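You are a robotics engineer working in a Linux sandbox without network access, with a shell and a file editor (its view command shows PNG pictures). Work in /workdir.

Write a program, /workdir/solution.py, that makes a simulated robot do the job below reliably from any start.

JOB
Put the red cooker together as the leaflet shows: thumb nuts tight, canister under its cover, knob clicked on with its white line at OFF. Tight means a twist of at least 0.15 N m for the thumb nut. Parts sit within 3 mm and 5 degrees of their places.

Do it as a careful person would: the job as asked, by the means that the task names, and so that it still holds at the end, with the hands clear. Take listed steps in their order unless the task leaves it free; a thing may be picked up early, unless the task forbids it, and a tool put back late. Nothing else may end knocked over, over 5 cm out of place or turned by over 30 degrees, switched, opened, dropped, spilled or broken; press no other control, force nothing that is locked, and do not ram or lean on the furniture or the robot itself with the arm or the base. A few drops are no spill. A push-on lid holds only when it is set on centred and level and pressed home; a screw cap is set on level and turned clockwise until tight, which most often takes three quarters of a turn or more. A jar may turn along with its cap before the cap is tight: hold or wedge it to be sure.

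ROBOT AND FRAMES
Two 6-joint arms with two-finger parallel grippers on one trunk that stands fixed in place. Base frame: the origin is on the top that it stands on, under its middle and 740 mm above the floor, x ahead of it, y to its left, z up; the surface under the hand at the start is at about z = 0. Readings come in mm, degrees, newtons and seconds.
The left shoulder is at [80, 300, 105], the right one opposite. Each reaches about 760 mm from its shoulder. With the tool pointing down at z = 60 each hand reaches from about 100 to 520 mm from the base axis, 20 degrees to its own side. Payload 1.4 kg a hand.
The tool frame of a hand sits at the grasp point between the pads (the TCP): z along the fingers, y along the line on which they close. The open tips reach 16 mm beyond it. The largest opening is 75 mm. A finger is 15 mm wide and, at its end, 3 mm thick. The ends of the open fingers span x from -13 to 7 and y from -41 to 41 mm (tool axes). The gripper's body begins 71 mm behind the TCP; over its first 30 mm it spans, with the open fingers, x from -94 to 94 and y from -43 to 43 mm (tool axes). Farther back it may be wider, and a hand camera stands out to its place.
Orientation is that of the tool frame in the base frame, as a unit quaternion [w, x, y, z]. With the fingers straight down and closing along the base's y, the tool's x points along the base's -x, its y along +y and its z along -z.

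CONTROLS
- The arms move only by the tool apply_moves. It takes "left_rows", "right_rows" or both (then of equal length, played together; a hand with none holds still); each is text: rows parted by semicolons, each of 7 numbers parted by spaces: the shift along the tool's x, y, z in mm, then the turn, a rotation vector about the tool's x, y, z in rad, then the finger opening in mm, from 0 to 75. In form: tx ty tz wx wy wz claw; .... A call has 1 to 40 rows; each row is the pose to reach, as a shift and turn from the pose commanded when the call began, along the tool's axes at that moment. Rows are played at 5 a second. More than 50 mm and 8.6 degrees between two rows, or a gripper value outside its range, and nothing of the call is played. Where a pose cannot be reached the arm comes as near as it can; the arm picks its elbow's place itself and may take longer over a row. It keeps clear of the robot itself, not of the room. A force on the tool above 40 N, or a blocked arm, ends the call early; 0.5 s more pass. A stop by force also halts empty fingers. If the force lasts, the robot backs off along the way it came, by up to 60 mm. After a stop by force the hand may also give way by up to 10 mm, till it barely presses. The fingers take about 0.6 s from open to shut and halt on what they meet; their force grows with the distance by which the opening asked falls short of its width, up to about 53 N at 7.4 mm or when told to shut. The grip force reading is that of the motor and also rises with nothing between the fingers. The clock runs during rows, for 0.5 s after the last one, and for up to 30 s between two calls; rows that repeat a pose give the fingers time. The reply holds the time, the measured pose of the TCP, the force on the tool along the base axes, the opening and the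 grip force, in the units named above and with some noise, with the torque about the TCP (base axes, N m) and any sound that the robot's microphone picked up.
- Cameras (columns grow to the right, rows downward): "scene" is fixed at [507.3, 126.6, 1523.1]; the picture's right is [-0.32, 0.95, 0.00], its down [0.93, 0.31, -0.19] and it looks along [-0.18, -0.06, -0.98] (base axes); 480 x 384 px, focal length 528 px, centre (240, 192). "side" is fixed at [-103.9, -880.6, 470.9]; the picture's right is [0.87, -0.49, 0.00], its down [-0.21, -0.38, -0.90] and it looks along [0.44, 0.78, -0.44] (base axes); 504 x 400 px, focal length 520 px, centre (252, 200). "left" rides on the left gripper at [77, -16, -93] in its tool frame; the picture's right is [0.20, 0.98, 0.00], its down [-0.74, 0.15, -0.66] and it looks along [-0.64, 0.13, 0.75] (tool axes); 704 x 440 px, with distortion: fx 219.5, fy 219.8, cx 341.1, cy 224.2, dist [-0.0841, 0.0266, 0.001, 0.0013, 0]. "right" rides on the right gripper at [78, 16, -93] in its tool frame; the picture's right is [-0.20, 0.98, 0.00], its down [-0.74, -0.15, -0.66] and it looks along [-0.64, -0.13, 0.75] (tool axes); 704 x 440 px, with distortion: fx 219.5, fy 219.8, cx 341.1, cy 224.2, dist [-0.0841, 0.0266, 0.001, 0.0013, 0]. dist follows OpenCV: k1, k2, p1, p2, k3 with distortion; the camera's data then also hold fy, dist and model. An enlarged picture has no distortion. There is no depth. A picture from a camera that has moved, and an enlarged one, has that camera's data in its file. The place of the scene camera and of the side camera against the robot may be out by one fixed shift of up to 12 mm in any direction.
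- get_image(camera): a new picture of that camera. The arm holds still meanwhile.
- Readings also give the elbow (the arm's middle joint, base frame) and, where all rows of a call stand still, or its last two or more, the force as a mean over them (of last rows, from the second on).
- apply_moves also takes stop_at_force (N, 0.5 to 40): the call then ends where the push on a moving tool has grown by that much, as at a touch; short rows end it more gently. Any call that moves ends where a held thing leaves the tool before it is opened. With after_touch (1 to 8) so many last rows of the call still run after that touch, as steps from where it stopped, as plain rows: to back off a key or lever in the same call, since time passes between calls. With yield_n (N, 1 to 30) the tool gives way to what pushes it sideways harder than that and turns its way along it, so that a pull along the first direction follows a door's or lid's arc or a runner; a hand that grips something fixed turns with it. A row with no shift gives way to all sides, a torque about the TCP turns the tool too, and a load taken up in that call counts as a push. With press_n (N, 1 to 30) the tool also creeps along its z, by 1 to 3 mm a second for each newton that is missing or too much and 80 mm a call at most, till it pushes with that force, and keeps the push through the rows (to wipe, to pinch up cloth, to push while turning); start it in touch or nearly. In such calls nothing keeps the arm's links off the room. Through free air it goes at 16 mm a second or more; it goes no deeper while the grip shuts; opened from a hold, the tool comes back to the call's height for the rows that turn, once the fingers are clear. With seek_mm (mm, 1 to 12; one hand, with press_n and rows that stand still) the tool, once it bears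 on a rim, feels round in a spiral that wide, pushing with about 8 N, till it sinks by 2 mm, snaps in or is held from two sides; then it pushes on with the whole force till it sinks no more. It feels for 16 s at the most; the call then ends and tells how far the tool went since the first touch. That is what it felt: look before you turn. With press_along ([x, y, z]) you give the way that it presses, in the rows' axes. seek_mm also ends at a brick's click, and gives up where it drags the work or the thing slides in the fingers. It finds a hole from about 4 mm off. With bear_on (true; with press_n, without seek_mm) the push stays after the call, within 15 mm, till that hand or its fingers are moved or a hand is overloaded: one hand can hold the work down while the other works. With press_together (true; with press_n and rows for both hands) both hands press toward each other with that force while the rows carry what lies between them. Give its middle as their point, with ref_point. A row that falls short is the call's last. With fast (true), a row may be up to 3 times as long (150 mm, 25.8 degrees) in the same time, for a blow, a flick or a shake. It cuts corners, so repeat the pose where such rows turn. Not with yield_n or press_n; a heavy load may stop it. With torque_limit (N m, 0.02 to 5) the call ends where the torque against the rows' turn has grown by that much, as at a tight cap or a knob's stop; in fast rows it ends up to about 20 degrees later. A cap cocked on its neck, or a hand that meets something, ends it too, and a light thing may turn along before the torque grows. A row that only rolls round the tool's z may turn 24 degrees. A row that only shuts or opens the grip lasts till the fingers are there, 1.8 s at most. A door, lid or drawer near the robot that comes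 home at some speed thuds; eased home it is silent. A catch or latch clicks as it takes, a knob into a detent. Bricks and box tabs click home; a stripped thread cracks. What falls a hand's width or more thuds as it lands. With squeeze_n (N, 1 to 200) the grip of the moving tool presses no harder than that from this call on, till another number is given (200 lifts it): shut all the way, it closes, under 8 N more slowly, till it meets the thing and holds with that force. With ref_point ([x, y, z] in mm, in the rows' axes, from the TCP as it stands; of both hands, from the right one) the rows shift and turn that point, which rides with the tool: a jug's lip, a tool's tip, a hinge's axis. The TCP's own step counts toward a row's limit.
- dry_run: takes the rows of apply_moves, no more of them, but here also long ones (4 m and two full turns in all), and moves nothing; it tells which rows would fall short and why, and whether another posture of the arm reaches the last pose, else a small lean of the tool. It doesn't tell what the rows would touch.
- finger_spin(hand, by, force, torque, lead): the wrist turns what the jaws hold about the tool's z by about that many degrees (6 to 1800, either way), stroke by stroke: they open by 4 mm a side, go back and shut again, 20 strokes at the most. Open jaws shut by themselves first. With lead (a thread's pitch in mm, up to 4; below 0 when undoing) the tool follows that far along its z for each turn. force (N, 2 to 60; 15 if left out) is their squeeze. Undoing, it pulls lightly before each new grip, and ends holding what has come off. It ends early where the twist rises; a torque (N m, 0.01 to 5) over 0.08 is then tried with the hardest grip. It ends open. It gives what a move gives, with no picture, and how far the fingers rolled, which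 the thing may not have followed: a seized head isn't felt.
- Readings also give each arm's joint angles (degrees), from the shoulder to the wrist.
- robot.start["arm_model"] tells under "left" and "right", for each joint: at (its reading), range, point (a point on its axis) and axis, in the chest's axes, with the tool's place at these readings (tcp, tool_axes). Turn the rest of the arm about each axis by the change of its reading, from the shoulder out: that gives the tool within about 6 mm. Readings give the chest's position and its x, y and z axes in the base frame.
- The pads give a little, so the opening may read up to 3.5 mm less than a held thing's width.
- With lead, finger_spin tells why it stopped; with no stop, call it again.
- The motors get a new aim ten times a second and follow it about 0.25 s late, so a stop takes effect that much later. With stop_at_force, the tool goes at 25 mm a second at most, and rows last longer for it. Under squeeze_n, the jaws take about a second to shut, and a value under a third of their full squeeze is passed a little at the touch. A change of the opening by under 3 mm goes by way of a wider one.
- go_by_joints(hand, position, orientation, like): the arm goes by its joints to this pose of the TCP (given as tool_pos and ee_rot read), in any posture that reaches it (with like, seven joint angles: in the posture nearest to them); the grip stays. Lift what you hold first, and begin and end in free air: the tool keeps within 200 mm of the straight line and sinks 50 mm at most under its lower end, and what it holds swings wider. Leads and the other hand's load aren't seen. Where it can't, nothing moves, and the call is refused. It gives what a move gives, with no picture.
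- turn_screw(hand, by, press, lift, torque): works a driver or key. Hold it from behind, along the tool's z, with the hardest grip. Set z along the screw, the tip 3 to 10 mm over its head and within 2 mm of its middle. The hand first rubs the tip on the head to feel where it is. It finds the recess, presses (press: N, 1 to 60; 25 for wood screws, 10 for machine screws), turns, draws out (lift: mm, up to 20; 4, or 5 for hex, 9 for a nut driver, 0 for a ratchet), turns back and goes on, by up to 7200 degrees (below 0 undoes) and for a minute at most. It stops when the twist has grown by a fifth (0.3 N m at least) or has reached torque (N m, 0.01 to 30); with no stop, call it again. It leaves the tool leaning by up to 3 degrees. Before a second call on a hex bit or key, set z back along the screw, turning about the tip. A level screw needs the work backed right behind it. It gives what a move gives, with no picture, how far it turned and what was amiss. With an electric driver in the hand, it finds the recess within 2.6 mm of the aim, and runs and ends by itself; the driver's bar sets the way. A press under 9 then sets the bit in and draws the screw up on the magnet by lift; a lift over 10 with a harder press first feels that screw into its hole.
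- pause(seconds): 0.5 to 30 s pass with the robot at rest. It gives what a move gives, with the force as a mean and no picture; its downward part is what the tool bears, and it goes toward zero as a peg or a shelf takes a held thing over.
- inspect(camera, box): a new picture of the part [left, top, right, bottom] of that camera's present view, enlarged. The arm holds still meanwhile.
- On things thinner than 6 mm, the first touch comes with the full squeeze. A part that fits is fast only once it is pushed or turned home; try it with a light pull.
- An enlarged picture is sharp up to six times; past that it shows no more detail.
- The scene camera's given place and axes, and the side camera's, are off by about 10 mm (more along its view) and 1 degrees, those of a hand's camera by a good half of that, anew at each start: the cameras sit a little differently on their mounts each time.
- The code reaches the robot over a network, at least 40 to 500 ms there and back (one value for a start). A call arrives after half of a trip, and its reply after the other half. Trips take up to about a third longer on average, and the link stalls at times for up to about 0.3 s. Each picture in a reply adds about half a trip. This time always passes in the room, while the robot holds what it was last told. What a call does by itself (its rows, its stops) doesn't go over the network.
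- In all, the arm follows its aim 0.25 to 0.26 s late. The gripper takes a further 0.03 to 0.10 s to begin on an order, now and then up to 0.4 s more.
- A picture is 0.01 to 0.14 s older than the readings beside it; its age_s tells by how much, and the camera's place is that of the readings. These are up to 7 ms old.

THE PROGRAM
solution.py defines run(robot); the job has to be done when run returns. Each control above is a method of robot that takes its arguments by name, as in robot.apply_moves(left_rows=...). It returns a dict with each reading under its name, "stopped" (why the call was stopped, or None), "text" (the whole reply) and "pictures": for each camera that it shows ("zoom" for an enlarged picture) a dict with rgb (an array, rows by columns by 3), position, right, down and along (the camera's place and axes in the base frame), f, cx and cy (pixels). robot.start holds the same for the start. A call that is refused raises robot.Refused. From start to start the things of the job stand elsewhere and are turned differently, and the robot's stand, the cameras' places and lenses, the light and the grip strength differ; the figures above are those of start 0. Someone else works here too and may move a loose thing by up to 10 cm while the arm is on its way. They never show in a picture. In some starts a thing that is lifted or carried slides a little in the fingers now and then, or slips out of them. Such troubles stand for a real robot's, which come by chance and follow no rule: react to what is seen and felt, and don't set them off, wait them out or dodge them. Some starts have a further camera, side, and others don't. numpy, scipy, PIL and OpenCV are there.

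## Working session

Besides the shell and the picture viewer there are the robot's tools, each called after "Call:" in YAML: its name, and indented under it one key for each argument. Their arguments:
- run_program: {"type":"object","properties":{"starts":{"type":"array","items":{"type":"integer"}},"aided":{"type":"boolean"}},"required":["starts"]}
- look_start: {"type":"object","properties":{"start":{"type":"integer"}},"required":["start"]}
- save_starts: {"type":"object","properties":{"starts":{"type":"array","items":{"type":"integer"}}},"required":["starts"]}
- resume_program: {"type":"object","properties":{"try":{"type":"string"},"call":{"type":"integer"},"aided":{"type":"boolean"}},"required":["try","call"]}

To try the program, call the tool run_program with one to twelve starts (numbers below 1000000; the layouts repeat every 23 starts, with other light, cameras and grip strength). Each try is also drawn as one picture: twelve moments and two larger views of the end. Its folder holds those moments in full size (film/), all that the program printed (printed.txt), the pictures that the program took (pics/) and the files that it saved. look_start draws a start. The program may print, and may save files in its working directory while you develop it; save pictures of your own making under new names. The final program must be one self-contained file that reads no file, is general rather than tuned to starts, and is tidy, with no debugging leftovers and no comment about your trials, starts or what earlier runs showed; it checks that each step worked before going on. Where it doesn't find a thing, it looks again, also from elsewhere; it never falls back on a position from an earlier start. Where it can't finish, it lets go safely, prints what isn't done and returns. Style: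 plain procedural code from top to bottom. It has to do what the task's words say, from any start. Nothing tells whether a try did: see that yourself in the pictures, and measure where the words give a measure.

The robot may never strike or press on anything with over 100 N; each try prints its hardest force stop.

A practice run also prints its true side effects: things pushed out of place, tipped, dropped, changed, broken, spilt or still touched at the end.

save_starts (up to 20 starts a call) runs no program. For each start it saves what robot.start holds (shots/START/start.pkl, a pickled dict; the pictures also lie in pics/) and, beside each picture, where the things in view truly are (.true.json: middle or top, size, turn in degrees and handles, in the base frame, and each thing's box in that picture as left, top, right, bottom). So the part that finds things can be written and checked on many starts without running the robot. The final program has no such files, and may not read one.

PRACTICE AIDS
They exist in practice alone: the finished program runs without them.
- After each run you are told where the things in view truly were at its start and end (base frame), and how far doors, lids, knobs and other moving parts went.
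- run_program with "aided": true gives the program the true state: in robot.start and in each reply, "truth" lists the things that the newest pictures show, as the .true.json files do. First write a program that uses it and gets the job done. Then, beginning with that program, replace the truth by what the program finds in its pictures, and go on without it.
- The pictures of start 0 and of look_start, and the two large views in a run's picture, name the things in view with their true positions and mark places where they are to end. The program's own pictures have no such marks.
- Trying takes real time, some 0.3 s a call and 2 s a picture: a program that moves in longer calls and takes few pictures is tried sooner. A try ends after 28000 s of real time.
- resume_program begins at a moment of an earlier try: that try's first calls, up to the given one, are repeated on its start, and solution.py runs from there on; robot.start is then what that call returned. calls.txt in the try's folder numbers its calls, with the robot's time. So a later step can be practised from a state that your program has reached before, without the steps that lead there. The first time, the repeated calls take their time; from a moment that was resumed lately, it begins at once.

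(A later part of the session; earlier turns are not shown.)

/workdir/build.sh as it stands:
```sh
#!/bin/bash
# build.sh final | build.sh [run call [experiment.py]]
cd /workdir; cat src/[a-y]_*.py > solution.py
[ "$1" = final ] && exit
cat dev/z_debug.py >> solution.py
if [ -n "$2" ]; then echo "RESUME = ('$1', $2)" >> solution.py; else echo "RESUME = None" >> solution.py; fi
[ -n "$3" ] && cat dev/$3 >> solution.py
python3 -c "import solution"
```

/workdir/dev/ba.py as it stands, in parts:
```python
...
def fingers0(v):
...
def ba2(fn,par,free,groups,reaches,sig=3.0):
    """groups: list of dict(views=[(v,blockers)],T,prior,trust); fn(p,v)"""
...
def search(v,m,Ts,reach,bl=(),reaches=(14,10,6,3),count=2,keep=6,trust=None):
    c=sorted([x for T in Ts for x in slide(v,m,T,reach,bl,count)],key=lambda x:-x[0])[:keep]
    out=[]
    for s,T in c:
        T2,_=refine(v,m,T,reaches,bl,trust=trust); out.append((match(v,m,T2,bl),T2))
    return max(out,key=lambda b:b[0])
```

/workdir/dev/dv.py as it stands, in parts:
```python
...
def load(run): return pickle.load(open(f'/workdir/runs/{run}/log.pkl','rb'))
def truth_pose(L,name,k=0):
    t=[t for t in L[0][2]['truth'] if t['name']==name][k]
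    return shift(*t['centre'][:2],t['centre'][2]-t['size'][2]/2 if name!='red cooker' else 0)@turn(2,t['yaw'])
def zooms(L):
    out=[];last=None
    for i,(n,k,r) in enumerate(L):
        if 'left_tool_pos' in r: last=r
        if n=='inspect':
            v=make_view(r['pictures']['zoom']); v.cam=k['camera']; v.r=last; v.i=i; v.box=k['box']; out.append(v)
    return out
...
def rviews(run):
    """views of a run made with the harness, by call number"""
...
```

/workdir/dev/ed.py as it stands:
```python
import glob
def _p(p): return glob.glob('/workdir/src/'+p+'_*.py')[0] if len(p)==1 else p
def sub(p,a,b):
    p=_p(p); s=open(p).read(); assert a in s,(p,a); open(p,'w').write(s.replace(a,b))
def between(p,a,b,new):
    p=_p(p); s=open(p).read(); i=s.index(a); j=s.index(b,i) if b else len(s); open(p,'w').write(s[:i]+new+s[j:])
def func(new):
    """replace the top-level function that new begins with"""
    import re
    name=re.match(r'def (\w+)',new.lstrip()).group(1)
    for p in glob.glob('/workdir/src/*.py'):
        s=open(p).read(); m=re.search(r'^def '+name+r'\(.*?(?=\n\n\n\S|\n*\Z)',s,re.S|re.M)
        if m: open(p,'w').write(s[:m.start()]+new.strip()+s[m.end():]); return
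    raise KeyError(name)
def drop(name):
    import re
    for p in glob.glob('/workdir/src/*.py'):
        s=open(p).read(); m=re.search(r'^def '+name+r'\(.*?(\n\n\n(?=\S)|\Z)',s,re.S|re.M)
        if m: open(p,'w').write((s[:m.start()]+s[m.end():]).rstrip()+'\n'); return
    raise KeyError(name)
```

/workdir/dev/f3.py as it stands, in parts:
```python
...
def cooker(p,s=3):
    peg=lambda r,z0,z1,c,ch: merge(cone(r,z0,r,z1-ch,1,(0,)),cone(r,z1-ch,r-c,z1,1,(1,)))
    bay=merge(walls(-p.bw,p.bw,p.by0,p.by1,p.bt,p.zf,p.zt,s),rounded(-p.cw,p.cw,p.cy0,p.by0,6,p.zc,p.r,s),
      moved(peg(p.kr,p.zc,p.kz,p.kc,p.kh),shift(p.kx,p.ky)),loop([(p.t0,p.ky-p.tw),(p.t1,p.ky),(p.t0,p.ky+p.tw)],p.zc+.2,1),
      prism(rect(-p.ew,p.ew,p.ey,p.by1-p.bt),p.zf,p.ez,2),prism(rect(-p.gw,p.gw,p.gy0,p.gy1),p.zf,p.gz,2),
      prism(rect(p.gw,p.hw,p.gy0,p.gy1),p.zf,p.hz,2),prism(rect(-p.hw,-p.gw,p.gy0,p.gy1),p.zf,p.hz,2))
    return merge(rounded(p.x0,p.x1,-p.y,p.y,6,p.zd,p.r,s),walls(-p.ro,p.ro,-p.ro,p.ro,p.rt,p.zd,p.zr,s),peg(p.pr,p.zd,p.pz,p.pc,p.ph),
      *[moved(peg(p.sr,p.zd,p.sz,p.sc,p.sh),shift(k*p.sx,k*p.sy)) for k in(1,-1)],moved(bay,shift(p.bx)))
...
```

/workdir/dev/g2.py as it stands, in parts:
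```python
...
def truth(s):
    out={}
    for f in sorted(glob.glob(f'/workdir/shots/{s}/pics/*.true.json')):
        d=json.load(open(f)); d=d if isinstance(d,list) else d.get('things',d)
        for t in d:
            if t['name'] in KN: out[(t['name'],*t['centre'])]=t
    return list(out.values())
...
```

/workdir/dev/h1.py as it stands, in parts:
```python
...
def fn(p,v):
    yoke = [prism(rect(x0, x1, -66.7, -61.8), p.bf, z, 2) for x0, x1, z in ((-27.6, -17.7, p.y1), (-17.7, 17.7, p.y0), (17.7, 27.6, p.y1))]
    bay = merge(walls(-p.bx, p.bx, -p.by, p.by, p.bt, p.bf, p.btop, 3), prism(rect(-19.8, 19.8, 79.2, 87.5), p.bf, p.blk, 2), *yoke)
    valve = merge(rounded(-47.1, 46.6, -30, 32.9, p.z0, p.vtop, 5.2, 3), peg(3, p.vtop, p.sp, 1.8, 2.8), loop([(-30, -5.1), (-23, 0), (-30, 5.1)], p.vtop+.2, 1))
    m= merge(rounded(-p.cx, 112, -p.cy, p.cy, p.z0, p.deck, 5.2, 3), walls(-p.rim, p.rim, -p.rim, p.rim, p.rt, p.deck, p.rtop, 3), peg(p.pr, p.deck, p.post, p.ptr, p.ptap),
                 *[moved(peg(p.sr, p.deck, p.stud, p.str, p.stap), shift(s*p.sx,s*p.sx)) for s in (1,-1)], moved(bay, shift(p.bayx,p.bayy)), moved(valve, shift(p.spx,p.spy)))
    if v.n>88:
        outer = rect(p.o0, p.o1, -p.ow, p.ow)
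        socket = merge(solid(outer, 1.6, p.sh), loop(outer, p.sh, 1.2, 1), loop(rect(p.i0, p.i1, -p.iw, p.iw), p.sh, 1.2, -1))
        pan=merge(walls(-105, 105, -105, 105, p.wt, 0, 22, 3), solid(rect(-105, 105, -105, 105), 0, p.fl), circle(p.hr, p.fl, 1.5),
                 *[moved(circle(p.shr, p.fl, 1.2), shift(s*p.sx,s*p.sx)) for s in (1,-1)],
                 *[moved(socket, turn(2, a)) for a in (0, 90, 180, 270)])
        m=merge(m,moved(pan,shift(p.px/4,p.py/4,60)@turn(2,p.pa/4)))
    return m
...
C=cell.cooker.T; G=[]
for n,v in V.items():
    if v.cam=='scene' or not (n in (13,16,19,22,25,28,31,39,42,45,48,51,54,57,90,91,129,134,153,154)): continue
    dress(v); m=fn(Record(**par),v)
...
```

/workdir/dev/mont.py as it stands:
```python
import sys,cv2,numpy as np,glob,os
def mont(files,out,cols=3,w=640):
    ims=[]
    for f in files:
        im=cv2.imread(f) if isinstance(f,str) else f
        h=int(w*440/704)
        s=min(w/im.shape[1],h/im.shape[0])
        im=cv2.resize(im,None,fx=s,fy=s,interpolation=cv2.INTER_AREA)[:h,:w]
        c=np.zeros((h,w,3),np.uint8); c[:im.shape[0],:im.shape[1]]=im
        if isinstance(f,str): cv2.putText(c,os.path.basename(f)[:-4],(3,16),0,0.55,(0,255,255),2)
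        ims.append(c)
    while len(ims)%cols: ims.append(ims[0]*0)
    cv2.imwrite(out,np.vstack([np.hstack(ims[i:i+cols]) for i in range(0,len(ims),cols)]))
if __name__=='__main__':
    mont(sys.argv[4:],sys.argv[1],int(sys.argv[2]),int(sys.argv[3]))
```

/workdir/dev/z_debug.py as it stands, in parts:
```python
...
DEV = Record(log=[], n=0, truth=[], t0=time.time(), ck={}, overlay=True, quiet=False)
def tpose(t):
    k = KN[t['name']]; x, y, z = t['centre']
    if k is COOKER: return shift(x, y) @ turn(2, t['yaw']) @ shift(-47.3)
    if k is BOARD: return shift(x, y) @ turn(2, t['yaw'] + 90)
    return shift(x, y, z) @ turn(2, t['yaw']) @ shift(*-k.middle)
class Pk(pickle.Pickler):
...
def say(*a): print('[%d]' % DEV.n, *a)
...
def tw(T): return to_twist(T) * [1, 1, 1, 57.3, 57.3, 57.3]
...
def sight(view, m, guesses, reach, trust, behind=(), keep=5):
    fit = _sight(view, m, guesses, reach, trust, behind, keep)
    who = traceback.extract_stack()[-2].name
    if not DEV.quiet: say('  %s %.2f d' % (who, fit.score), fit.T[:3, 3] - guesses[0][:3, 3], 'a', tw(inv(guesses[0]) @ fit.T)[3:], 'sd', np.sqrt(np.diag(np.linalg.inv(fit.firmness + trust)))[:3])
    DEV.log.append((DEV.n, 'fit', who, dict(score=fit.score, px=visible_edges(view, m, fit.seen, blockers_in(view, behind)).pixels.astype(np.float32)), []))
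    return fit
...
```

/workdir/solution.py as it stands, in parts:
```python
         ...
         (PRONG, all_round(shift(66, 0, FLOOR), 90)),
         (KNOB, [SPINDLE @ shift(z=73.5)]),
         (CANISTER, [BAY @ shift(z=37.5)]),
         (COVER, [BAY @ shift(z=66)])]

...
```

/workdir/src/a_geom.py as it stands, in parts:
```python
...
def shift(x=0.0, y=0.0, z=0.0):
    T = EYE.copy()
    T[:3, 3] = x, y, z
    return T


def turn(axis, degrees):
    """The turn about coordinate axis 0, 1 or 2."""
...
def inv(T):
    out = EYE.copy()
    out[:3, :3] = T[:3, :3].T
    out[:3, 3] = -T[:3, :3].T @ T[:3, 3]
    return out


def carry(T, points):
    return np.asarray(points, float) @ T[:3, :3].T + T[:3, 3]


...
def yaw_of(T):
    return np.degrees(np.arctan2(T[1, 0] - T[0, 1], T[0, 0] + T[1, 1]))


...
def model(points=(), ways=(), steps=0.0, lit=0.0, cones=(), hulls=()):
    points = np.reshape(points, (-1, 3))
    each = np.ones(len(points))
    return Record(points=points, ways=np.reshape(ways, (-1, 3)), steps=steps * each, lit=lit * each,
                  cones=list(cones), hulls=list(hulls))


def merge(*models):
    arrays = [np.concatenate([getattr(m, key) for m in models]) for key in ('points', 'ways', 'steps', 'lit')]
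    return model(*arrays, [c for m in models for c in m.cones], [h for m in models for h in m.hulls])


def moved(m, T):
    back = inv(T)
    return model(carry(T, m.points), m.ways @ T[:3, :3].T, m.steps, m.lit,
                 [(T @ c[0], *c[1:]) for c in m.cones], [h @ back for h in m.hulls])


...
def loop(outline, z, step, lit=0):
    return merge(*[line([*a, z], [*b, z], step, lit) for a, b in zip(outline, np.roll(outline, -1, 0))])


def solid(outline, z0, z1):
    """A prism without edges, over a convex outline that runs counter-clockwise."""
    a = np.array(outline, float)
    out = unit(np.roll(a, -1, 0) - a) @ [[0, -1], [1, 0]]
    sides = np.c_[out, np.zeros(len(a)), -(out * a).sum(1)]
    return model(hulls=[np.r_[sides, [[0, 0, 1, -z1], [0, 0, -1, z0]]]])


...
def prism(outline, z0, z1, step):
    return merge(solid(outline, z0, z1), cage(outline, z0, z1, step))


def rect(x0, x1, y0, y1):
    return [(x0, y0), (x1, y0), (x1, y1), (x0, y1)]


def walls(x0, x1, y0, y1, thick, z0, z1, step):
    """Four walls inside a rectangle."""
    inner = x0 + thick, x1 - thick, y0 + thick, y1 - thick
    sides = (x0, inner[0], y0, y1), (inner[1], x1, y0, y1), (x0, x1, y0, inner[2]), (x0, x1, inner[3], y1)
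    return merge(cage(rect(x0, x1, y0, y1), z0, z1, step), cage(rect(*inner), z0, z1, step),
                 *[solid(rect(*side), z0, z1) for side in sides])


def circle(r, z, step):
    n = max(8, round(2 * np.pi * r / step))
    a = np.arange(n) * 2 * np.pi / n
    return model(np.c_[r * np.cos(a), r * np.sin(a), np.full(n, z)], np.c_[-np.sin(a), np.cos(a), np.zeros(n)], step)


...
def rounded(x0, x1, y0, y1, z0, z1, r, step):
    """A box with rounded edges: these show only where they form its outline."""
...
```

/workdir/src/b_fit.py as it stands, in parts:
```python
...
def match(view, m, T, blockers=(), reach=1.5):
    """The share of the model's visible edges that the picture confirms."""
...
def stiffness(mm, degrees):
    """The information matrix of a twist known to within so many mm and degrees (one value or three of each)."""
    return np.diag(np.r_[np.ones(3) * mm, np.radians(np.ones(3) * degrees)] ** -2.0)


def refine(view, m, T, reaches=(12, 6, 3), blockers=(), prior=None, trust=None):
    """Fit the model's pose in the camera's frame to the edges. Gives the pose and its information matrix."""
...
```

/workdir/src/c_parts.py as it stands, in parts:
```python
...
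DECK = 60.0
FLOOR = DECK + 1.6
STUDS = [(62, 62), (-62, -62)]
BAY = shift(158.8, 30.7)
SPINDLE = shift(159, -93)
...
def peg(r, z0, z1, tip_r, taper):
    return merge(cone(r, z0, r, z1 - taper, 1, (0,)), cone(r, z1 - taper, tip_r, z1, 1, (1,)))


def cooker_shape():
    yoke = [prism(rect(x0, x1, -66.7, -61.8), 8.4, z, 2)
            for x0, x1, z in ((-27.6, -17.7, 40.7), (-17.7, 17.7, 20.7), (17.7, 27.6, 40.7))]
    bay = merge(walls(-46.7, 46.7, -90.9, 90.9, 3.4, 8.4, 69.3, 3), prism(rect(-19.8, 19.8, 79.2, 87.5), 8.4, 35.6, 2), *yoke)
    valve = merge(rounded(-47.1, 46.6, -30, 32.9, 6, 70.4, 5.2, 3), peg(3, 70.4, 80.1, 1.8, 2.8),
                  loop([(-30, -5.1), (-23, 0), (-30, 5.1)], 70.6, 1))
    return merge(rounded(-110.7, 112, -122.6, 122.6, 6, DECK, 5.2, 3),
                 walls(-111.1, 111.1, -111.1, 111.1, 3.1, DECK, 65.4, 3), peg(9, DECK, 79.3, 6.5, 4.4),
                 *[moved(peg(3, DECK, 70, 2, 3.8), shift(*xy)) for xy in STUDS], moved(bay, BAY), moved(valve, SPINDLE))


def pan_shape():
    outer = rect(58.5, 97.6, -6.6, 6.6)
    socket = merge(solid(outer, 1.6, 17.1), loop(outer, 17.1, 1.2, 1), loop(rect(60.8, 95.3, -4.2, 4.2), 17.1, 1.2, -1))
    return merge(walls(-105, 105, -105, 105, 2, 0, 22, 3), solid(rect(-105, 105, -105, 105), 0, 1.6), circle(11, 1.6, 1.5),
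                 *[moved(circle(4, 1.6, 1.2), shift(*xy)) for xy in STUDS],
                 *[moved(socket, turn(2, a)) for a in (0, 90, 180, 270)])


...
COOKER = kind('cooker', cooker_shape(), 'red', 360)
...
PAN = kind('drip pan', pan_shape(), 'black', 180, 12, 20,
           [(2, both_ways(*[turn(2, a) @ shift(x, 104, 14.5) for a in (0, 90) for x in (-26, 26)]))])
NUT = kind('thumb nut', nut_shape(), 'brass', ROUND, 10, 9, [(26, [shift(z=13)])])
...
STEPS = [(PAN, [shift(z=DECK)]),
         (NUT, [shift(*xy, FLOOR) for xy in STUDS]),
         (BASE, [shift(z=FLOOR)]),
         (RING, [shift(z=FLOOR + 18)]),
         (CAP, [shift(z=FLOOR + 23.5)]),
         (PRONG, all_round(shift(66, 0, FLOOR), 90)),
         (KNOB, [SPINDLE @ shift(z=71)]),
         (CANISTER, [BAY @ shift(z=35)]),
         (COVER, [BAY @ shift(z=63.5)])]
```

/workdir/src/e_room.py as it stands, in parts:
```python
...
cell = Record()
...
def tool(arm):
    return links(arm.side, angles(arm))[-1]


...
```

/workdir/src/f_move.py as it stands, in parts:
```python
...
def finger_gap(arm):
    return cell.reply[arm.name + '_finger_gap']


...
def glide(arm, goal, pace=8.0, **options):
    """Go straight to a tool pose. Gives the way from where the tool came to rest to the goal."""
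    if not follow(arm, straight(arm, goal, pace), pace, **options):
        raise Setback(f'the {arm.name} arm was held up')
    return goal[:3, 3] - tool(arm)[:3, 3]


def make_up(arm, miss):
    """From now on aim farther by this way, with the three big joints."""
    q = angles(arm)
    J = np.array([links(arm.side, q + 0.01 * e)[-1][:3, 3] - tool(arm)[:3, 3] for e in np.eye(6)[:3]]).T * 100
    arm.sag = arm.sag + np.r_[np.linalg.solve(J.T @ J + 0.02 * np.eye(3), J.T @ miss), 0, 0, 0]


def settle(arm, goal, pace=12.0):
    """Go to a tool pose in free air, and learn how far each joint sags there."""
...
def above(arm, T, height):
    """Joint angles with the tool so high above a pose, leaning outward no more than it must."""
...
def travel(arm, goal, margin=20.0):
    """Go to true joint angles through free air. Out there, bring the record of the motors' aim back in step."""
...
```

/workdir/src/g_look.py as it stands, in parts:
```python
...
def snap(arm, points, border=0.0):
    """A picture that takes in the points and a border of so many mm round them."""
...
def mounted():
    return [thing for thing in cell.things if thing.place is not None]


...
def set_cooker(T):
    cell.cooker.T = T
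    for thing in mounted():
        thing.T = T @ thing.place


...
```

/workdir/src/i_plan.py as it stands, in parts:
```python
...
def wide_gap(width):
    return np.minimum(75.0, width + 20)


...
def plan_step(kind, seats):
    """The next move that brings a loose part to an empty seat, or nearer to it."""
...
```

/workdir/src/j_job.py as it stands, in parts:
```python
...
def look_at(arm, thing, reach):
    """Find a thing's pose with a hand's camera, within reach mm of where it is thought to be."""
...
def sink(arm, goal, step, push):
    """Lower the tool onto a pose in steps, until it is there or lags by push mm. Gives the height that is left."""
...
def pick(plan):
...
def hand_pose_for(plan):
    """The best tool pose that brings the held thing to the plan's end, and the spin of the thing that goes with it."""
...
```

View /workdir/tmp/a.png

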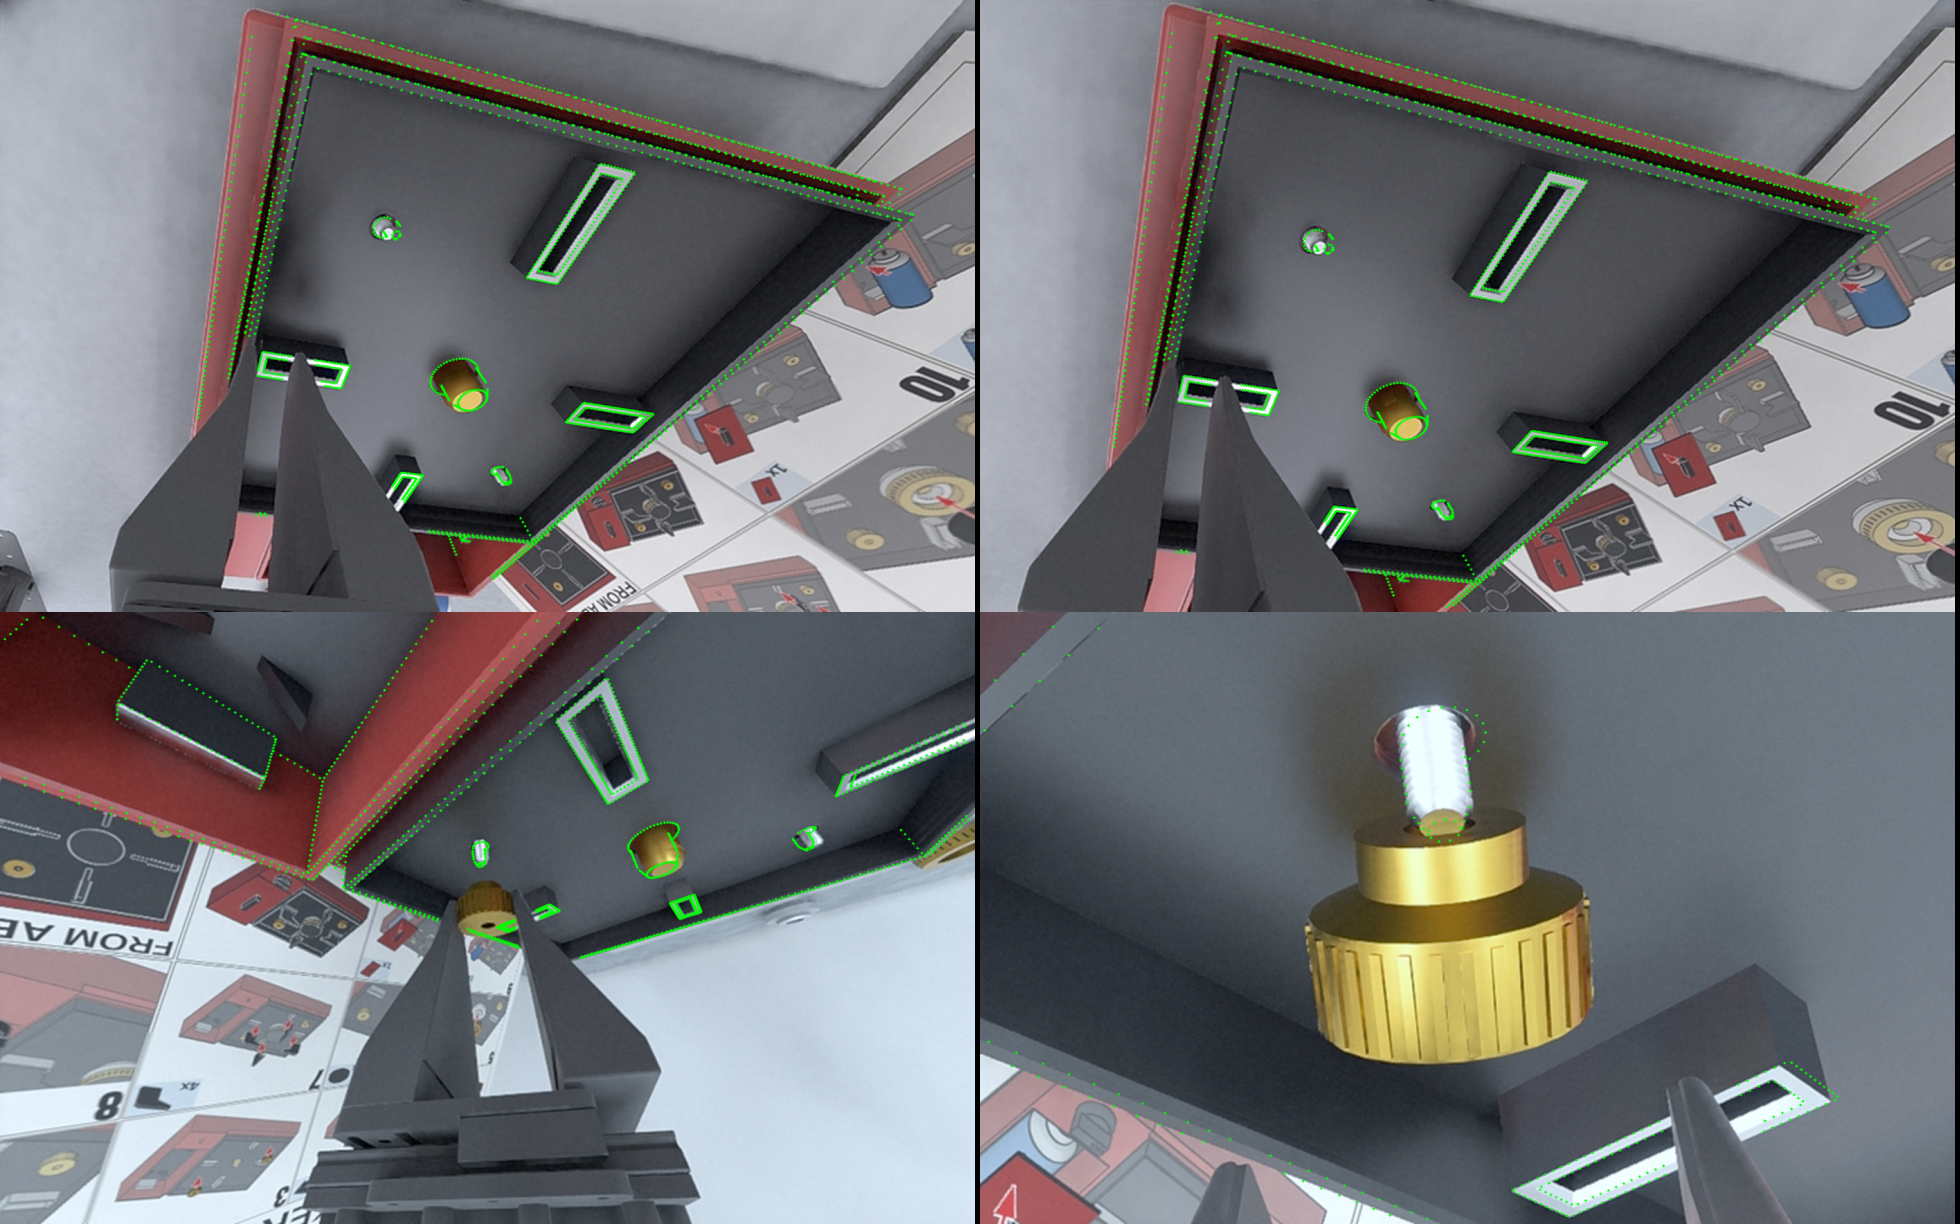

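```bash
cd /workdir/dev && grep TRUE ../runs/011*/printed.txt; python3 - <<'E'
s=open('h1.py').read()
s=s.replace("*[moved(circle(p.shr, p.fl, 1.2), shift(s*p.sx,s*p.sx)) for s in (1,-1)]","*[moved(circle(p.shr, p.fl, 1.2), shift(*xy)) for xy in ((p.h1x,p.h1y),(p.h2x,p.h2y))]")
s=s.replace("circle(p.hr, p.fl, 1.5)","moved(circle(p.hr, p.fl, 1.5),shift(p.h0x,p.h0y))")
s=s.replace("shift(s*p.sx,s*p.sx)) for s in (1,-1)]","shift(*xy)) for xy in ((p.s1x,p.s1y),(p.s2x,p.s2y))]")
s=s.replace("peg(p.pr, p.deck, p.post, p.ptr, p.ptap)","moved(peg(p.pr, p.deck, p.post, p.ptr, p.ptap),shift(p.s0x,p.s0y))")
s=s.replace("sx=62,","s0x=0,s0y=0,s1x=62,s1y=62,s2x=-62,s2y=-62,h0x=0,h0y=0,h1x=62,h1y=63,h2x=-62,h2y=-61,").replace("shr=4,","shr=4.5,").replace("py=0,","py=-4,")
s=s.replace("(13,16,19,22,25,28,31,39,42,45,48,51,54,57,","(13,19,25,31,42,48,54,")
open('h1.py','w').write(s)
E
time python3 h1.py
```

```text
[91] TRUE [([385.0, 38.0, 42.0], -92.0, 0, {}), ([387.0, 84.0, 71.0], -92.0, 0, {})]
[115] TRUE [([385.0, 38.0, 42.0], -92.0, 0, {}), ([156.0, -176.0, 9.0], -105.0, 0, {}), ([349.0, -496.0, 9.0], -52.0, 0, {})]
[154] TRUE [([385.0, 38.0, 42.0], -92.0, 0, {}), ([156.0, -176.0, 9.0], -105.0, 0, {}), ([453.0, 28.0, 75.0], 25.0, 52, {})]
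13 0.60; 19 0.60; 25 0.55; 31 0.69; 42 0.69; 48 0.69; 54 0.68; 90 0.63; 91 0.63; 129 0.62; 134 0.62; 153 0.63; 154 0.55; rms 0.45 o0=58.38, o1=97.55, ow=6.57, sh=16.91, i0=60.70, i1=95.15, iw=4.14, wt=2.08, fl=3.27(0.3), hr=11.46, shr=4.23, bf=11.42(0.3), y1=43.41(0.4), y0=23.32(0.6), bx=46.74, by=90.32, bt=3.53, btop=71.21, blk=36.97(0.3), z0=8.00(3.0), vtop=71.92(0.3), sp=82.24(0.4), cx=111.54, cy=122.42, deck=61.39, rim=110.68, rt=3.08, rtop=67.19, pr=8.69, post=81.23(0.3), ptr=6.45, ptap=5.18(1.5), sr=2.88, stud=72.47(0.3), str=1.99, stap=3.47(1.3), s0x=0.96, s0y=-1.96, s1x=62.56(0.3), s1y=59.65(0.3), s2x=-59.49(0.4), s2y=-63.31(0.3), h0x=0.03(0.4), h0y=-0.11(0.3), h1x=62.87(0.3), h1y=61.36(0.3), h2x=-60.78(0.4), h2y=-62.36(0.5), bayx=158.46, bayy=30.39, spx=158.48, spy=-92.82, px=2.64(0.3), py=-7.14(0.5), pa=0.78
real	1m2.814s
user	1m2.595s
sys	0m0.204s
```

```bash
cd /workdir/dev && cat f5.py | head -40; python3 - <<'E'
from dv import *
L,V=rviews('011*0')
for e in L[::-1]:
    if e[3].get('truth'):
        print([t for t in e[3]['truth'] if t['name'] in('drip pan','red cooker')]); break
for r in ('006_start0','006_start3','006_start5','007_start0','007_start5','008_start21','008_start4','009_start0','010_start0'):
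    try:
        Z=zooms(load(r)); print(r,[(v.i,v.cam[0]) for v in Z])
    except Exception as e: print(r,e)
E
ls ../tmp
```

```text
from ba import *
par,obs=pickle.load(open('obs3.pkl','rb'))
def frames(h,q):
    s=1 if h=='left' else -1
    a,b,c,d,e,f=q; out=[]; T=EYE
    for A in (shift(60,300*s,105)@turn(2,-s*a),shift(20)@turn(1,b),shift(z=264)@turn(1,c),shift(-60,0,245)@turn(1,d),shift(z=73.3)@turn(0,-s*(e-90)),turn(2,-s*f),shift(44,0,167)):
        T=T@A; out.append(T)
    return out
def grav(h,q):
    F=frames(h,q); s=1 if h=='left' else -1
    ax=[-s*F[0][:3,2],F[1][:3,1],F[2][:3,1],F[3][:3,1],-s*F[4][:3,0],-s*F[5][:3,2]]
    ms=[(1,1.2,carry(F[1],[0,0,132])),(2,.9,carry(F[2],[-50,0,120])),(3,.5,carry(F[3],[0,0,50])),(5,1.1,carry(F[5],[0,0,60]))]
    return np.array([sum(np.cross(p-F[j][:3,3],[0,0,-m*9.81e-3])@ax[j] for k,m,p in ms if k>=j) for j in range(6)])
sets=[]
for run in('007_start0','007_start5'):
    L=load(run)
    for h in('left','right'):
        D=[]
        for v,T,bl in obs:
            if v.run==run and v.cam==h and v.f<400:
                qs=[np.delete(r[h+'_joint angles'],2) for n,k,r in L[:v.i] if h+'_rows' in k]
                q=qs[-1]; tp=toolpose(v.r,h)
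                D.append((q,np.clip((q-qs[-2])/1.,-1,1),grav(h,q),inv(frames(h,q)[-1])@tp,inv(tp)@v.T,v.C@shift(-47.3,0,2.7),inv(T)))
        sets.append((h,D))
def res(x,h,D):
    out=[]
    for q,d,g,E,X,C,Ti in D:
        qq=q+x[:6]+x[15:21]*g+x[21:27]*d
        tt=C@shift(x[12],x[13])@turn(2,x[14])@Ti@inv(X@from_twist(np.r_[x[6:9],np.radians(x[9:12])]))
        e=to_twist(inv(frames(h,qq)[-1]@E)@tt); out.append(np.r_[e[:3],np.degrees(e[3:])])
    return np.array(out)
for name,sg,sb in(('off',1e-4,1e-4),('off+g',.5,1e-4),('off+g+b',.5,.5)):
    print(name)
    for h,D in sets:
        sd=np.r_[[2]*6,[4]*3,[.5]*3,.4,.4,.4,[sg]*6,[sb]*6]
        o=least_squares(lambda x:np.r_[(res(x,h,D)*[1,1,1,4,4,4]).ravel(),x/sd],np.zeros(27),loss='soft_l1',x_scale=sd)
        r=res(o.x,h,D); print(h,'rms',r.std(0),'off',o.x[:6],'cam',o.x[6:12],*(['g',o.x[15:21],'b',o.x[21:]] if sb>.1 else []))
print(r)
[{'name': 'red cooker', 'centre': [385.0, 38.0, 42.0], 'size': [318.0, 246.0, 83.0], 'yaw': -92.0, 'tilt': 0, 'foot_top_z': [0.0, 83.0]}, {'name': 'drip pan', 'centre': [387.0, 84.0, 71.0], 'size': [210.0, 210.0, 22.0], 'yaw': -92.0, 'tilt': 0, 'foot_top_z': [60.0, 82.0]}]
006_start0 [(6, 's'), (7, 's'), (8, 's'), (9, 's'), (10, 's'), (11, 's'), (12, 's'), (13, 's'), (14, 's'), (15, 's'), (16, 's'), (18, 's'), (19, 's'), (20, 's'), (21, 's'), (22, 's'), (23, 's'), (24, 's'), (25, 's'), (26, 's'), (27, 's'), (28, 's'), (30, 'l'), (32, 'l'), (34, 'l'), (36, 'l'), (38, 'l'), (40, 'l'), (42, 'l'), (44, 'l'), (46, 'l'), (48, 'l')]
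006_start3 [(6, 's'), (7, 's'), (8, 's'), (9, 's'), (10, 's'), (11, 's'), (12, 's'), (13, 's'), (14, 's'), (15, 's'), (16, 's'), (18, 's'), (19, 's'), (20, 's'), (21, 's'), (22, 's'), (23, 's'), (24, 's'), (25, 's'), (26, 's'), (27, 's'), (28, 's'), (30, 'l'), (32, 'l'), (34, 'l'), (36, 'l'), (38, 'l'), (40, 'l'), (42, 'l'), (44, 'l'), (46, 'l'), (48, 'l')]
006_start5 [(6, 's'), (7, 's'), (8, 's'), (9, 's'), (10, 's'), (11, 's'), (12, 's'), (13, 's'), (14, 's'), (15, 's'), (16, 's'), (18, 's'), (19, 's'), (20, 's'), (21, 's'), (22, 's'), (23, 's'), (24, 's'), (25, 's'), (26, 's'), (27, 's'), (28, 's'), (30, 'l'), (32, 'l'), (34, 'l'), (36, 'l'), (38, 'l'), (40, 'l'), (42, 'l'), (44, 'l'), (46, 'l'), (48, 'l')]
007_start0 [(6, 's'), (7, 's'), (8, 's'), (9, 's'), (10, 's'), (11, 's'), (12, 's'), (13, 's'), (14, 's'), (15, 's'), (16, 's'), (18, 's'), (19, 's'), (20, 's'), (21, 's'), (22, 's'), (23, 's'), (24, 's'), (25, 's'), (26, 's'), (27, 's'), (28, 's'), (30, 'l'), (32, 'l'), (34, 'l'), (36, 'l'), (38, 'l'), (40, 'l'), (42, 'l'), (44, 'l'), (46, 'l'), (48, 'l'), (72, 'l'), (74, 'l'), (76, 'l'), (78, 'l'), (80, 'l'), (82, 'l'), (106, 'l'), (108, 'l'), (110, 'l'), (112, 'l'), (114, 'l'), (117, 'r'), (119, 'r'), (121, 'r'), (123, 'r'), (125, 'r'), (127, 'r'), (129, 'r'), (131, 'r'), (133, 'r'), (135, 'r'), (159, 'r'), (161, 'r'), (163, 'r'), (165, 'r'), (167, 'r'), (169, 'r'), (193, 'r'), (195, 'r'), (197, 'r'), (199, 'r'), (201, 'r')]
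007_start5 [(6, 's'), (7, 's'), (8, 's'), (9, 's'), (10, 's'), (11, 's'), (12, 's'), (13, 's'), (14, 's'), (15, 's'), (16, 's'), (18, 's'), (19, 's'), (20, 's'), (21, 's'), (22, 's'), (23, 's'), (24, 's'), (25, 's'), (26, 's'), (27, 's'), (28, 's'), (30, 'l'), (32, 'l'), (34, 'l'), (36, 'l'), (38, 'l'), (40, 'l'), (42, 'l'), (44, 'l'), (46, 'l'), (48, 'l'), (72, 'l'), (74, 'l'), (76, 'l'), (78, 'l'), (80, 'l'), (82, 'l'), (106, 'l'), (108, 'l'), (110, 'l'), (112, 'l'), (114, 'l'), (117, 'r'), (119, 'r'), (121, 'r'), (123, 'r'), (125, 'r'), (127, 'r'), (129, 'r'), (131, 'r'), (133, 'r'), (135, 'r'), (159, 'r'), (161, 'r'), (163, 'r'), (165, 'r'), (167, 'r'), (169, 'r'), (193, 'r'), (195, 'r'), (197, 'r'), (199, 'r'), (201, 'r')]
008_start21 [(3, 's'), (4, 's'), (6, 's'), (7, 's'), (9, 's'), (10, 's'), (13, 'r'), (15, 'r'), (17, 'r'), (19, 'r'), (23, 'r'), (25, 'r'), (27, 'r'), (29, 'r'), (31, 'r'), (35, 'r'), (37, 'r'), (39, 'r'), (41, 'r'), (43, 'r'), (47, 'r'), (49, 'r'), (51, 'r'), (53, 'r'), (55, 'r'), (59, 'r'), (61, 'r'), (63, 'r'), (65, 'r'), (67, 'r'), (71, 'r'), (73, 'r'), (75, 'r'), (77, 'r'), (79, 'r'), (83, 'l'), (85, 'l'), (87, 'l'), (89, 'l'), (93, 'l'), (95, 'l'), (97, 'l'), (99, 'l'), (101, 'l'), (105, 'l'), (107, 'l'), (109, 'l'), (111, 'l'), (113, 'l'), (117, 'l'), (119, 'l'), (121, 'l'), (123, 'l'), (125, 'l'), (129, 'l'), (131, 'l'), (133, 'l'), (135, 'l'), (137, 'l')]
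008_start4 [(3, 's'), (4, 's'), (6, 's'), (7, 's'), (9, 's'), (10, 's'), (13, 'r'), (15, 'r'), (17, 'r'), (19, 'r'), (23, 'r'), (25, 'r'), (27, 'r'), (29, 'r'), (31, 'r'), (35, 'r'), (37, 'r'), (39, 'r'), (41, 'r'), (43, 'r'), (47, 'r'), (49, 'r'), (51, 'r'), (53, 'r'), (55, 'r'), (59, 'r'), (61, 'r'), (63, 'r'), (65, 'r'), (67, 'r'), (71, 'r'), (73, 'r'), (75, 'r'), (77, 'r'), (79, 'r'), (83, 'l'), (85, 'l'), (87, 'l'), (89, 'l'), (93, 'l'), (95, 'l'), (97, 'l'), (99, 'l'), (101, 'l'), (105, 'l'), (107, 'l'), (109, 'l'), (111, 'l'), (113, 'l'), (117, 'l'), (119, 'l'), (121, 'l'), (123, 'l'), (125, 'l'), (129, 'l'), (131, 'l'), (133, 'l'), (135, 'l'), (137, 'l')]
009_start0 []
010_start0 [(2, 'l'), (4, 'l'), (6, 'l'), (8, 'l'), (10, 'l'), (12, 'l'), (14, 'l'), (16, 'l'), (18, 'l'), (20, 'l'), (22, 'l'), (24, 'l'), (26, 'l'), (28, 'l'), (30, 'l')]
a.png
b.png
h1.pkl
o1
o2
sc0.png
sc1.png
```

```bash
cd /workdir/dev && cat > h2.py <<'E'
from ba import *
exec(open('h1.py').read().split("C=cell.cooker.T")[0])
par,done=pickle.load(open('../tmp/h1.pkl','rb'))
_,obs=pickle.load(open('obs3.pkl','rb'))
for run in ('007_start0','007_start5'):
    G=[]
    for v,T,bl in obs:
        if v.run==run and v.cam!='scene':
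            v.n=0; m=fn(Record(**par),v); T,_=refine(v,m,T,(8,5,3),bl); s=match(v,m,T,bl)
            if s>.45: G.append(dict(views=[(v,bl)],T=T,prior=T,trust=stiffness(10,2)))
    G=G[::max(1,len(G)//16)]
    print(run,len(G),[np.round(inv(g['T'])[:3,3]).astype(int).tolist() for g in G])
    p0=dict(par,s0x=0,s0y=0,s1x=62,s1y=62,s2x=-62,s2y=-62)
    p=ba2(fn,p0,'bf bx by bt btop vtop sp cx cy deck rt pr post ptr sr stud str s0x s0y s1x s1y s2x s2y bayx bayy spx spy'.split(),G,(8,6,4,3,2))
    for g in G: g['views'][0][0].slopes={}
E
time python3 h2.py
```

```text
Traceback (most recent call last):
  File "/workdir/dev/h2.py", line 4, in <module>
    _,obs=pickle.load(open('obs3.pkl','rb'))
                      ~~~~^^^^^^^^^^^^^^^^^
FileNotFoundError: [Errno 2] No such file or directory: 'obs3.pkl'

real	0m1.012s
user	0m0.877s
sys	0m0.097s
```

```bash
cd /workdir/dev && cat > h2.py <<'E'
from ba import *
exec(open('h1.py').read().split("C=cell.cooker.T")[0]); del V,L
par,done=pickle.load(open('../tmp/h1.pkl','rb'))
run=sys.argv[1]
L=load(run); C=truth_pose(L,'red cooker')@shift(-46); G=[]
p0=dict(par,s0x=0,s0y=0,s1x=62,s1y=62,s2x=-62,s2y=-62)
Z=[v for v in zooms(L) if v.cam!='scene' and v.f<450]
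for v in Z[::2]:
    v.n=0; m=fn(Record(**p0),v); bl=fingers0(v)
    s,T=search(v,m,[inv(v.T)@C@turn(2,a)@turn(0,b)@turn(1,c) for a in(0,-5,5) for b,c in((0,0),(4,0),(-4,0),(0,4),(0,-4))],70,bl)
    if s>.5: G.append(dict(views=[(v,bl)],T=T,prior=T,trust=stiffness(10,2)))
    else: v.slopes={}
print(run,len(G),[np.round(inv(g['T'])[:3,3]).astype(int).tolist() for g in G])
p=ba2(fn,p0,'bf bx by bt btop vtop sp cx cy deck rt pr post ptr sr stud str s0x s0y s1x s1y s2x s2y bayx bayy spx spy'.split(),G,(8,6,4,3,2))
E
python3 h2.py 007_start0 & python3 h2.py 007_start5; wait
```

```text
007_start0 13 [[62, -148, 223], [-112, -7, 220], [40, -204, 252], [-41, -131, 207], [-57, -128, 213], [30, -28, 225], [-24, -29, 247], [179, -140, 231], [110, -66, 212], [50, -130, 239], [38, 43, 187], [71, -100, 268], [220, -32, 201]]
rms 0.46 bf=10.34, bx=46.65, by=90.37, bt=3.53, btop=71.08, vtop=72.07, sp=82.35(0.6), cx=111.26(0.3), cy=122.12, deck=61.79, rt=3.18, pr=8.74, post=81.66(0.3), ptr=6.43, sr=2.99, stud=75.94(0.5), str=0.08(0.3), s0x=-0.27, s0y=-0.28, s1x=61.88(0.3), s1y=61.33(0.4), s2x=-61.87, s2y=-61.89, bayx=158.18, bayy=30.63, spx=158.21, spy=-92.70
007_start5 13 [[-88, 48, 207], [-31, 137, 236], [-82, 35, 221], [-128, -94, 218], [-21, -15, 160], [18, 50, 191], [-13, 58, 186], [-34, -161, 197], [-45, 76, 195], [-97, -60, 166], [-101, -48, 203], [-104, -1, 276], [-7, 50, 238]]
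rms 0.46 bf=9.37(0.3), bx=44.70, by=90.72, bt=0.00, btop=68.41, vtop=72.58(0.3), sp=81.66(0.6), cx=111.32, cy=122.20, deck=61.01, rt=3.00, pr=8.96, post=80.25(0.3), ptr=6.47, sr=3.06, stud=70.92(0.6), str=1.91(0.3), s0x=-0.69, s0y=-0.45, s1x=61.54(0.3), s1y=61.57, s2x=-62.18(0.3), s2y=-62.12(0.3), bayx=158.20, bayy=30.99, spx=157.43(0.5), spy=-92.82
```

```bash
cd /workdir/dev && python3 - <<'E'
from g2 import *
for s in range(23):
    print(s,[(t['name'].split()[-1],t['centre'][2],t['tilt'],t['foot_top_z']) for t in truth(s) if t['tilt']>2])
L,V=rviews('011*0')
print([t for t in L[-2][3].get('truth',[])+L[-3][3].get('truth',[])+L[-4][3].get('truth',[]) if t['name']=='thumb nut'][:2])
E
tail -25 ../runs/011*/printed.txt | cut -c1-220
```

```text
0 [('ring', 12.0, 10, [0.0, 24.0])]
1 []
2 [('nut', 13.0, 90, [-3.0, 29.0])]
3 [('base', 19.0, 19, [-4.0, 42.0])]
4 []
5 [('base', 19.0, 19, [-4.0, 42.0])]
6 [('cap', 9.0, 3, [-1.0, 19.0]), ('knob', 19.0, 20, [-1.0, 38.0])]
7 [('knob', 18.0, 16, [-2.0, 37.0])]
8 [('knob', 19.0, 20, [-2.0, 39.0])]
9 [('ring', 14.0, 14, [0.0, 28.0]), ('knob', 20.0, 26, [-2.0, 42.0])]
10 [('base', 18.0, 16, [-4.0, 40.0]), ('nut', 10.0, 7, [-1.0, 21.0])]
11 [('cap', 13.0, 21, [-9.0, 35.0])]
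12 [('nut', 13.0, 90, [-3.0, 29.0])]
13 [('ring', 13.0, 12, [-2.0, 28.0])]
14 []
15 [('knob', 18.0, 17, [-1.0, 37.0])]
16 []
17 [('ring', 14.0, 14, [-2.0, 30.0]), ('nut', 13.0, 90, [-3.0, 29.0]), ('knob', 19.0, 22, [-1.0, 39.0])]
18 [('base', 17.0, 13, [-4.0, 38.0])]
19 [('ring', 13.0, 13, [-2.0, 29.0]), ('nut', 10.0, 7, [-1.0, 20.0]), ('knob', 18.0, 19, [-1.0, 38.0])]
20 []
21 []
22 []
[{'name': 'thumb nut', 'centre': [156.0, -176.0, 9.0], 'size': [26.0, 26.0, 18.0], 'yaw': -105.0, 'tilt': 0, 'foot_top_z': [0.0, 18.0]}, {'name': 'thumb nut', 'centre': [453.0, 28.0, 75.0], 'size': [26.0, 26.0, 18.0], 'yaw': 25.0, 'tilt': 52, 'foot_top_z': [57.0, 93.0]}]
left 1.4595353165341152
[151]   gap 36 -> 35.8 0.1
[153]   look_at_cooker 0.50 d [ 0.61 -1.1  -1.32] a [ 0.14 -0.08 -0.38] sd [0.17 0.09 0.16]
[154]   look_at 0.35 d [ 4.01  3.51 -4.82] a [ 1.98  9.89 -0.21] sd [0.65 0.13 0.27]
off (np.float64(7.442375698421037), np.float64(9.84750617465373)) [ 5.62  0.26 -2.05  0.04  0.17  0.01]
[154] TRUE [([385.0, 38.0, 42.0], -92.0, 0, {}), ([156.0, -176.0, 9.0], -105.0, 0, {}), ([453.0, 28.0, 75.0], 25.0, 52, {})]
[154] PLAN thumb nut right cost 1.7 from [ 158.15 -178.26   -2.28] tilt 1 to [339.47 150.76  71.68] seated True lean 30 w 26 t=582 cpu=64
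Traceback (most recent call last):
  File "solution.py", line 1435, in run
    _run(Spy(robot))
    ~~~~^^^^^^^^^^^^
  File "solution.py", line 1360, in run
    do_step(kind, seats)
    ~~~~~~~^^^^^^^^^^^^^
  File "solution.py", line 1324, in do_step
    travel(arm, above(arm, thing.T @ plan.grip, 60))
    ~~~~~~^^^^^^^^^^^^^^^^^^^^^^^^^^^^^^^^^^^^^^^^^^
  File "solution.py", line 793, in travel
    if not follow(arm, route(arm, goal, margin), 22 if arm.held else 36):
                       ~~~~~^^^^^^^^^^^^^^^^^^^
  File "solution.py", line 787, in route
    raise Setback(f'the {arm.name} arm has no clear way')
<run_path>.Setback: the right arm has no clear way

[154] END t=583 cpu=65
```

```bash
cd /workdir/dev && python3 - <<'E'
from ed import *
sub('c','FLOOR = DECK + 1.6','FLOOR = DECK + 3')
func('''def cooker_shape():
    yoke = [prism(rect(x0, x1, -66.7, -61.8), 11, z, 2)
            for x0, x1, z in ((-27.6, -17.7, 43.5), (-17.7, 17.7, 23.3), (17.7, 27.6, 43.5))]
    bay = merge(walls(-46.8, 46.8, -90.7, 90.7, 3.5, 11, 71.7, 3), prism(rect(-19.8, 19.8, 79.2, 87.2), 11, 37.8, 2), *yoke)
    valve = merge(rounded(-47.1, 46.6, -30, 32.9, 8, 72.6, 5.2, 3), peg(3, 72.6, 82.8, 1.8, 2.8),
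                  loop([(-30, -5.1), (-23, 0), (-30, 5.1)], 72.8, 1))
    return merge(rounded(-111.5, 112, -122.6, 122.6, 8, 62, 5.2, 3), walls(-111, 111, -111, 111, 3.1, 62, 67.7, 3),
                 pegs_shape(), moved(bay, BAY), moved(valve, SPINDLE))''')
sub('c','def cooker_shape():','''def pegs_shape():
    return merge(peg(8.9, 62, 81.8, 6.5, 4.8), *[moved(peg(3, 62, 72.8, 2, 3.5), shift(*xy)) for xy in STUDS])


def cooker_shape():''')
func('''def pan_shape():
    outer = rect(58.4, 97.6, -6.6, 6.6)
    socket = merge(solid(outer, 3, 17), loop(outer, 17, 1.2, 1), loop(rect(60.8, 95.2, -4.2, 4.2), 17, 1.2, -1))
    return merge(walls(-105, 105, -105, 105, 2, 0, 22, 3), solid(rect(-105, 105, -105, 105), 0, 3), circle(11.4, 3, 1.5),
                 *[moved(circle(4.3, 3, 1.2), shift(*xy)) for xy in STUDS],
                 *[moved(socket, turn(2, a)) for a in (0, 90, 180, 270)])''')
sub('c','shift(z=71)','shift(z=73.5)'); sub('c','shift(z=35)','shift(z=37.5)'); sub('c','shift(z=63.5)','shift(z=66)')
sub('z_debug.py','shift(-47.3)','shift(-46.3)'); sub('g2.py','shift(-47.3)','shift(-46.3)')
E
cat > x1.py <<'E'
def inner():
    return merge(pegs_shape(), model(hulls=COOKER.shape.hulls), *[moved(t.kind.shape, t.place) for t in mounted()])
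def look2(arm, seat, reach):
    view = snap(arm, carry(cell.cooker.T, PAN.corners + [0, 0, 60]), 5)
    fit = sight(view, moved(inner(), inv(seat)), [cell.cooker.T @ seat @ shift(z=h) for h in (0, -reach / 2, reach / 2)], reach, stiffness(reach, 1), [arm.held] if arm.held else [])
    set_cooker(fit.T @ inv(seat))
    view = snap(arm, np.r_[carry(cell.cooker.T @ seat, NUT.corners), carry(tool(arm) @ arm.grip, NUT.corners)], 4)
    f2 = sight(view, NUT.shape, [tool(arm) @ arm.grip], 3, stiffness(3, 3))
    arm.grip = inv(tool(arm)) @ f2.T
    f3 = sight(view, moved(inner(), inv(seat)), [cell.cooker.T @ seat], 1, stiffness(0.7, 0.1), [arm.held] if arm.held else [], keep=0)
    say('   nut in seat', tw(inv(fit.T) @ f2.T), 'local', tw(inv(f3.T) @ f2.T)[:3], 'grip', carry(arm.grip, [0, 0, 13]))
def state(arm, seat, tag):
    r = cell.reply
    say(tag, tw(inv(cell.cooker.T @ seat) @ tool(arm) @ arm.grip), 'F', r[arm.name + '_force'], 'M', r[arm.name + '_moment'], 'lag', arm.aim - arm.read, 'gap', finger_gap(arm))
def tru():
    say('TRUE', [(t['centre'], t['yaw'], t['tilt']) + tuple(v for k, v in t.items() if k not in ('name', 'centre', 'yaw', 'tilt', 'size', 'foot_top_z')) for t in DEV.truth if t['name'] == 'thumb nut' and t['centre'][2] > 50])
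def experiment():
    C = cell.cooker.T; mounted()[0].place = shift(z=60); set_cooker(shift(*C[:2, 3]) @ turn(2, yaw_of(C)))
    kind, seats = STEPS[1]
    plan = plan_step(kind, seats); arm, thing = plan.arm, plan.thing; thing.T = plan.start
    arm.gap = wide_gap(plan.width)
    travel(arm, above(arm, thing.T @ plan.grip, 60)); look_at(arm, thing, 20); pick(plan)
    seat = plan.seat @ hand_pose_for(plan)
    goal = lambda h=0, a=0: shift(z=h) @ cell.cooker.T @ seat @ turn(2, a) @ inv(arm.grip)
    travel(arm, above(arm, goal(), 40)); look2(arm, seat, 8)
    settle(arm, goal(22)); look2(arm, seat, 2)
    sink(arm, goal(12), 3, 10); look2(arm, seat, 2); state(arm, seat, 'over'); tru()
    for h in (10, 8, 6, 4, 2, 0, -2):
        miss = glide(arm, goal(h), 3); state(arm, seat, 'h%d' % h)
        if h > 7: make_up(arm, miss * [.6, .6, 0])
    look2(arm, seat, 2); tru()
    cell.x = (arm, seat, thing)
    b = io.BytesIO(); Pk(b).dump(vars(cell)); open('ck%04d.pkl' % DEV.n, 'wb').write(b.getvalue())
    for a in (-15, -30, -45):
        glide(arm, goal(-2, a), 8); state(arm, seat, 'a%d' % a)
    look2(arm, seat, 2); tru()
E
cd .. && ./build.sh 011_start0 115 x1.py && head -3 runs/011_start0/calls.txt | cut -c1-200; sed -n '113,118p' runs/011_start0/calls.txt | cut -c1-150
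```

```text
1 2.9 s apply_moves
2 3.8 s go_by_joints
3 6.8 s apply_moves
113 236.1 s apply_moves
114 237.8 s apply_moves
115 241.3 s apply_moves
116 250.0 s apply_moves
117 250.3 s inspect
118 252.7 s apply_moves
```

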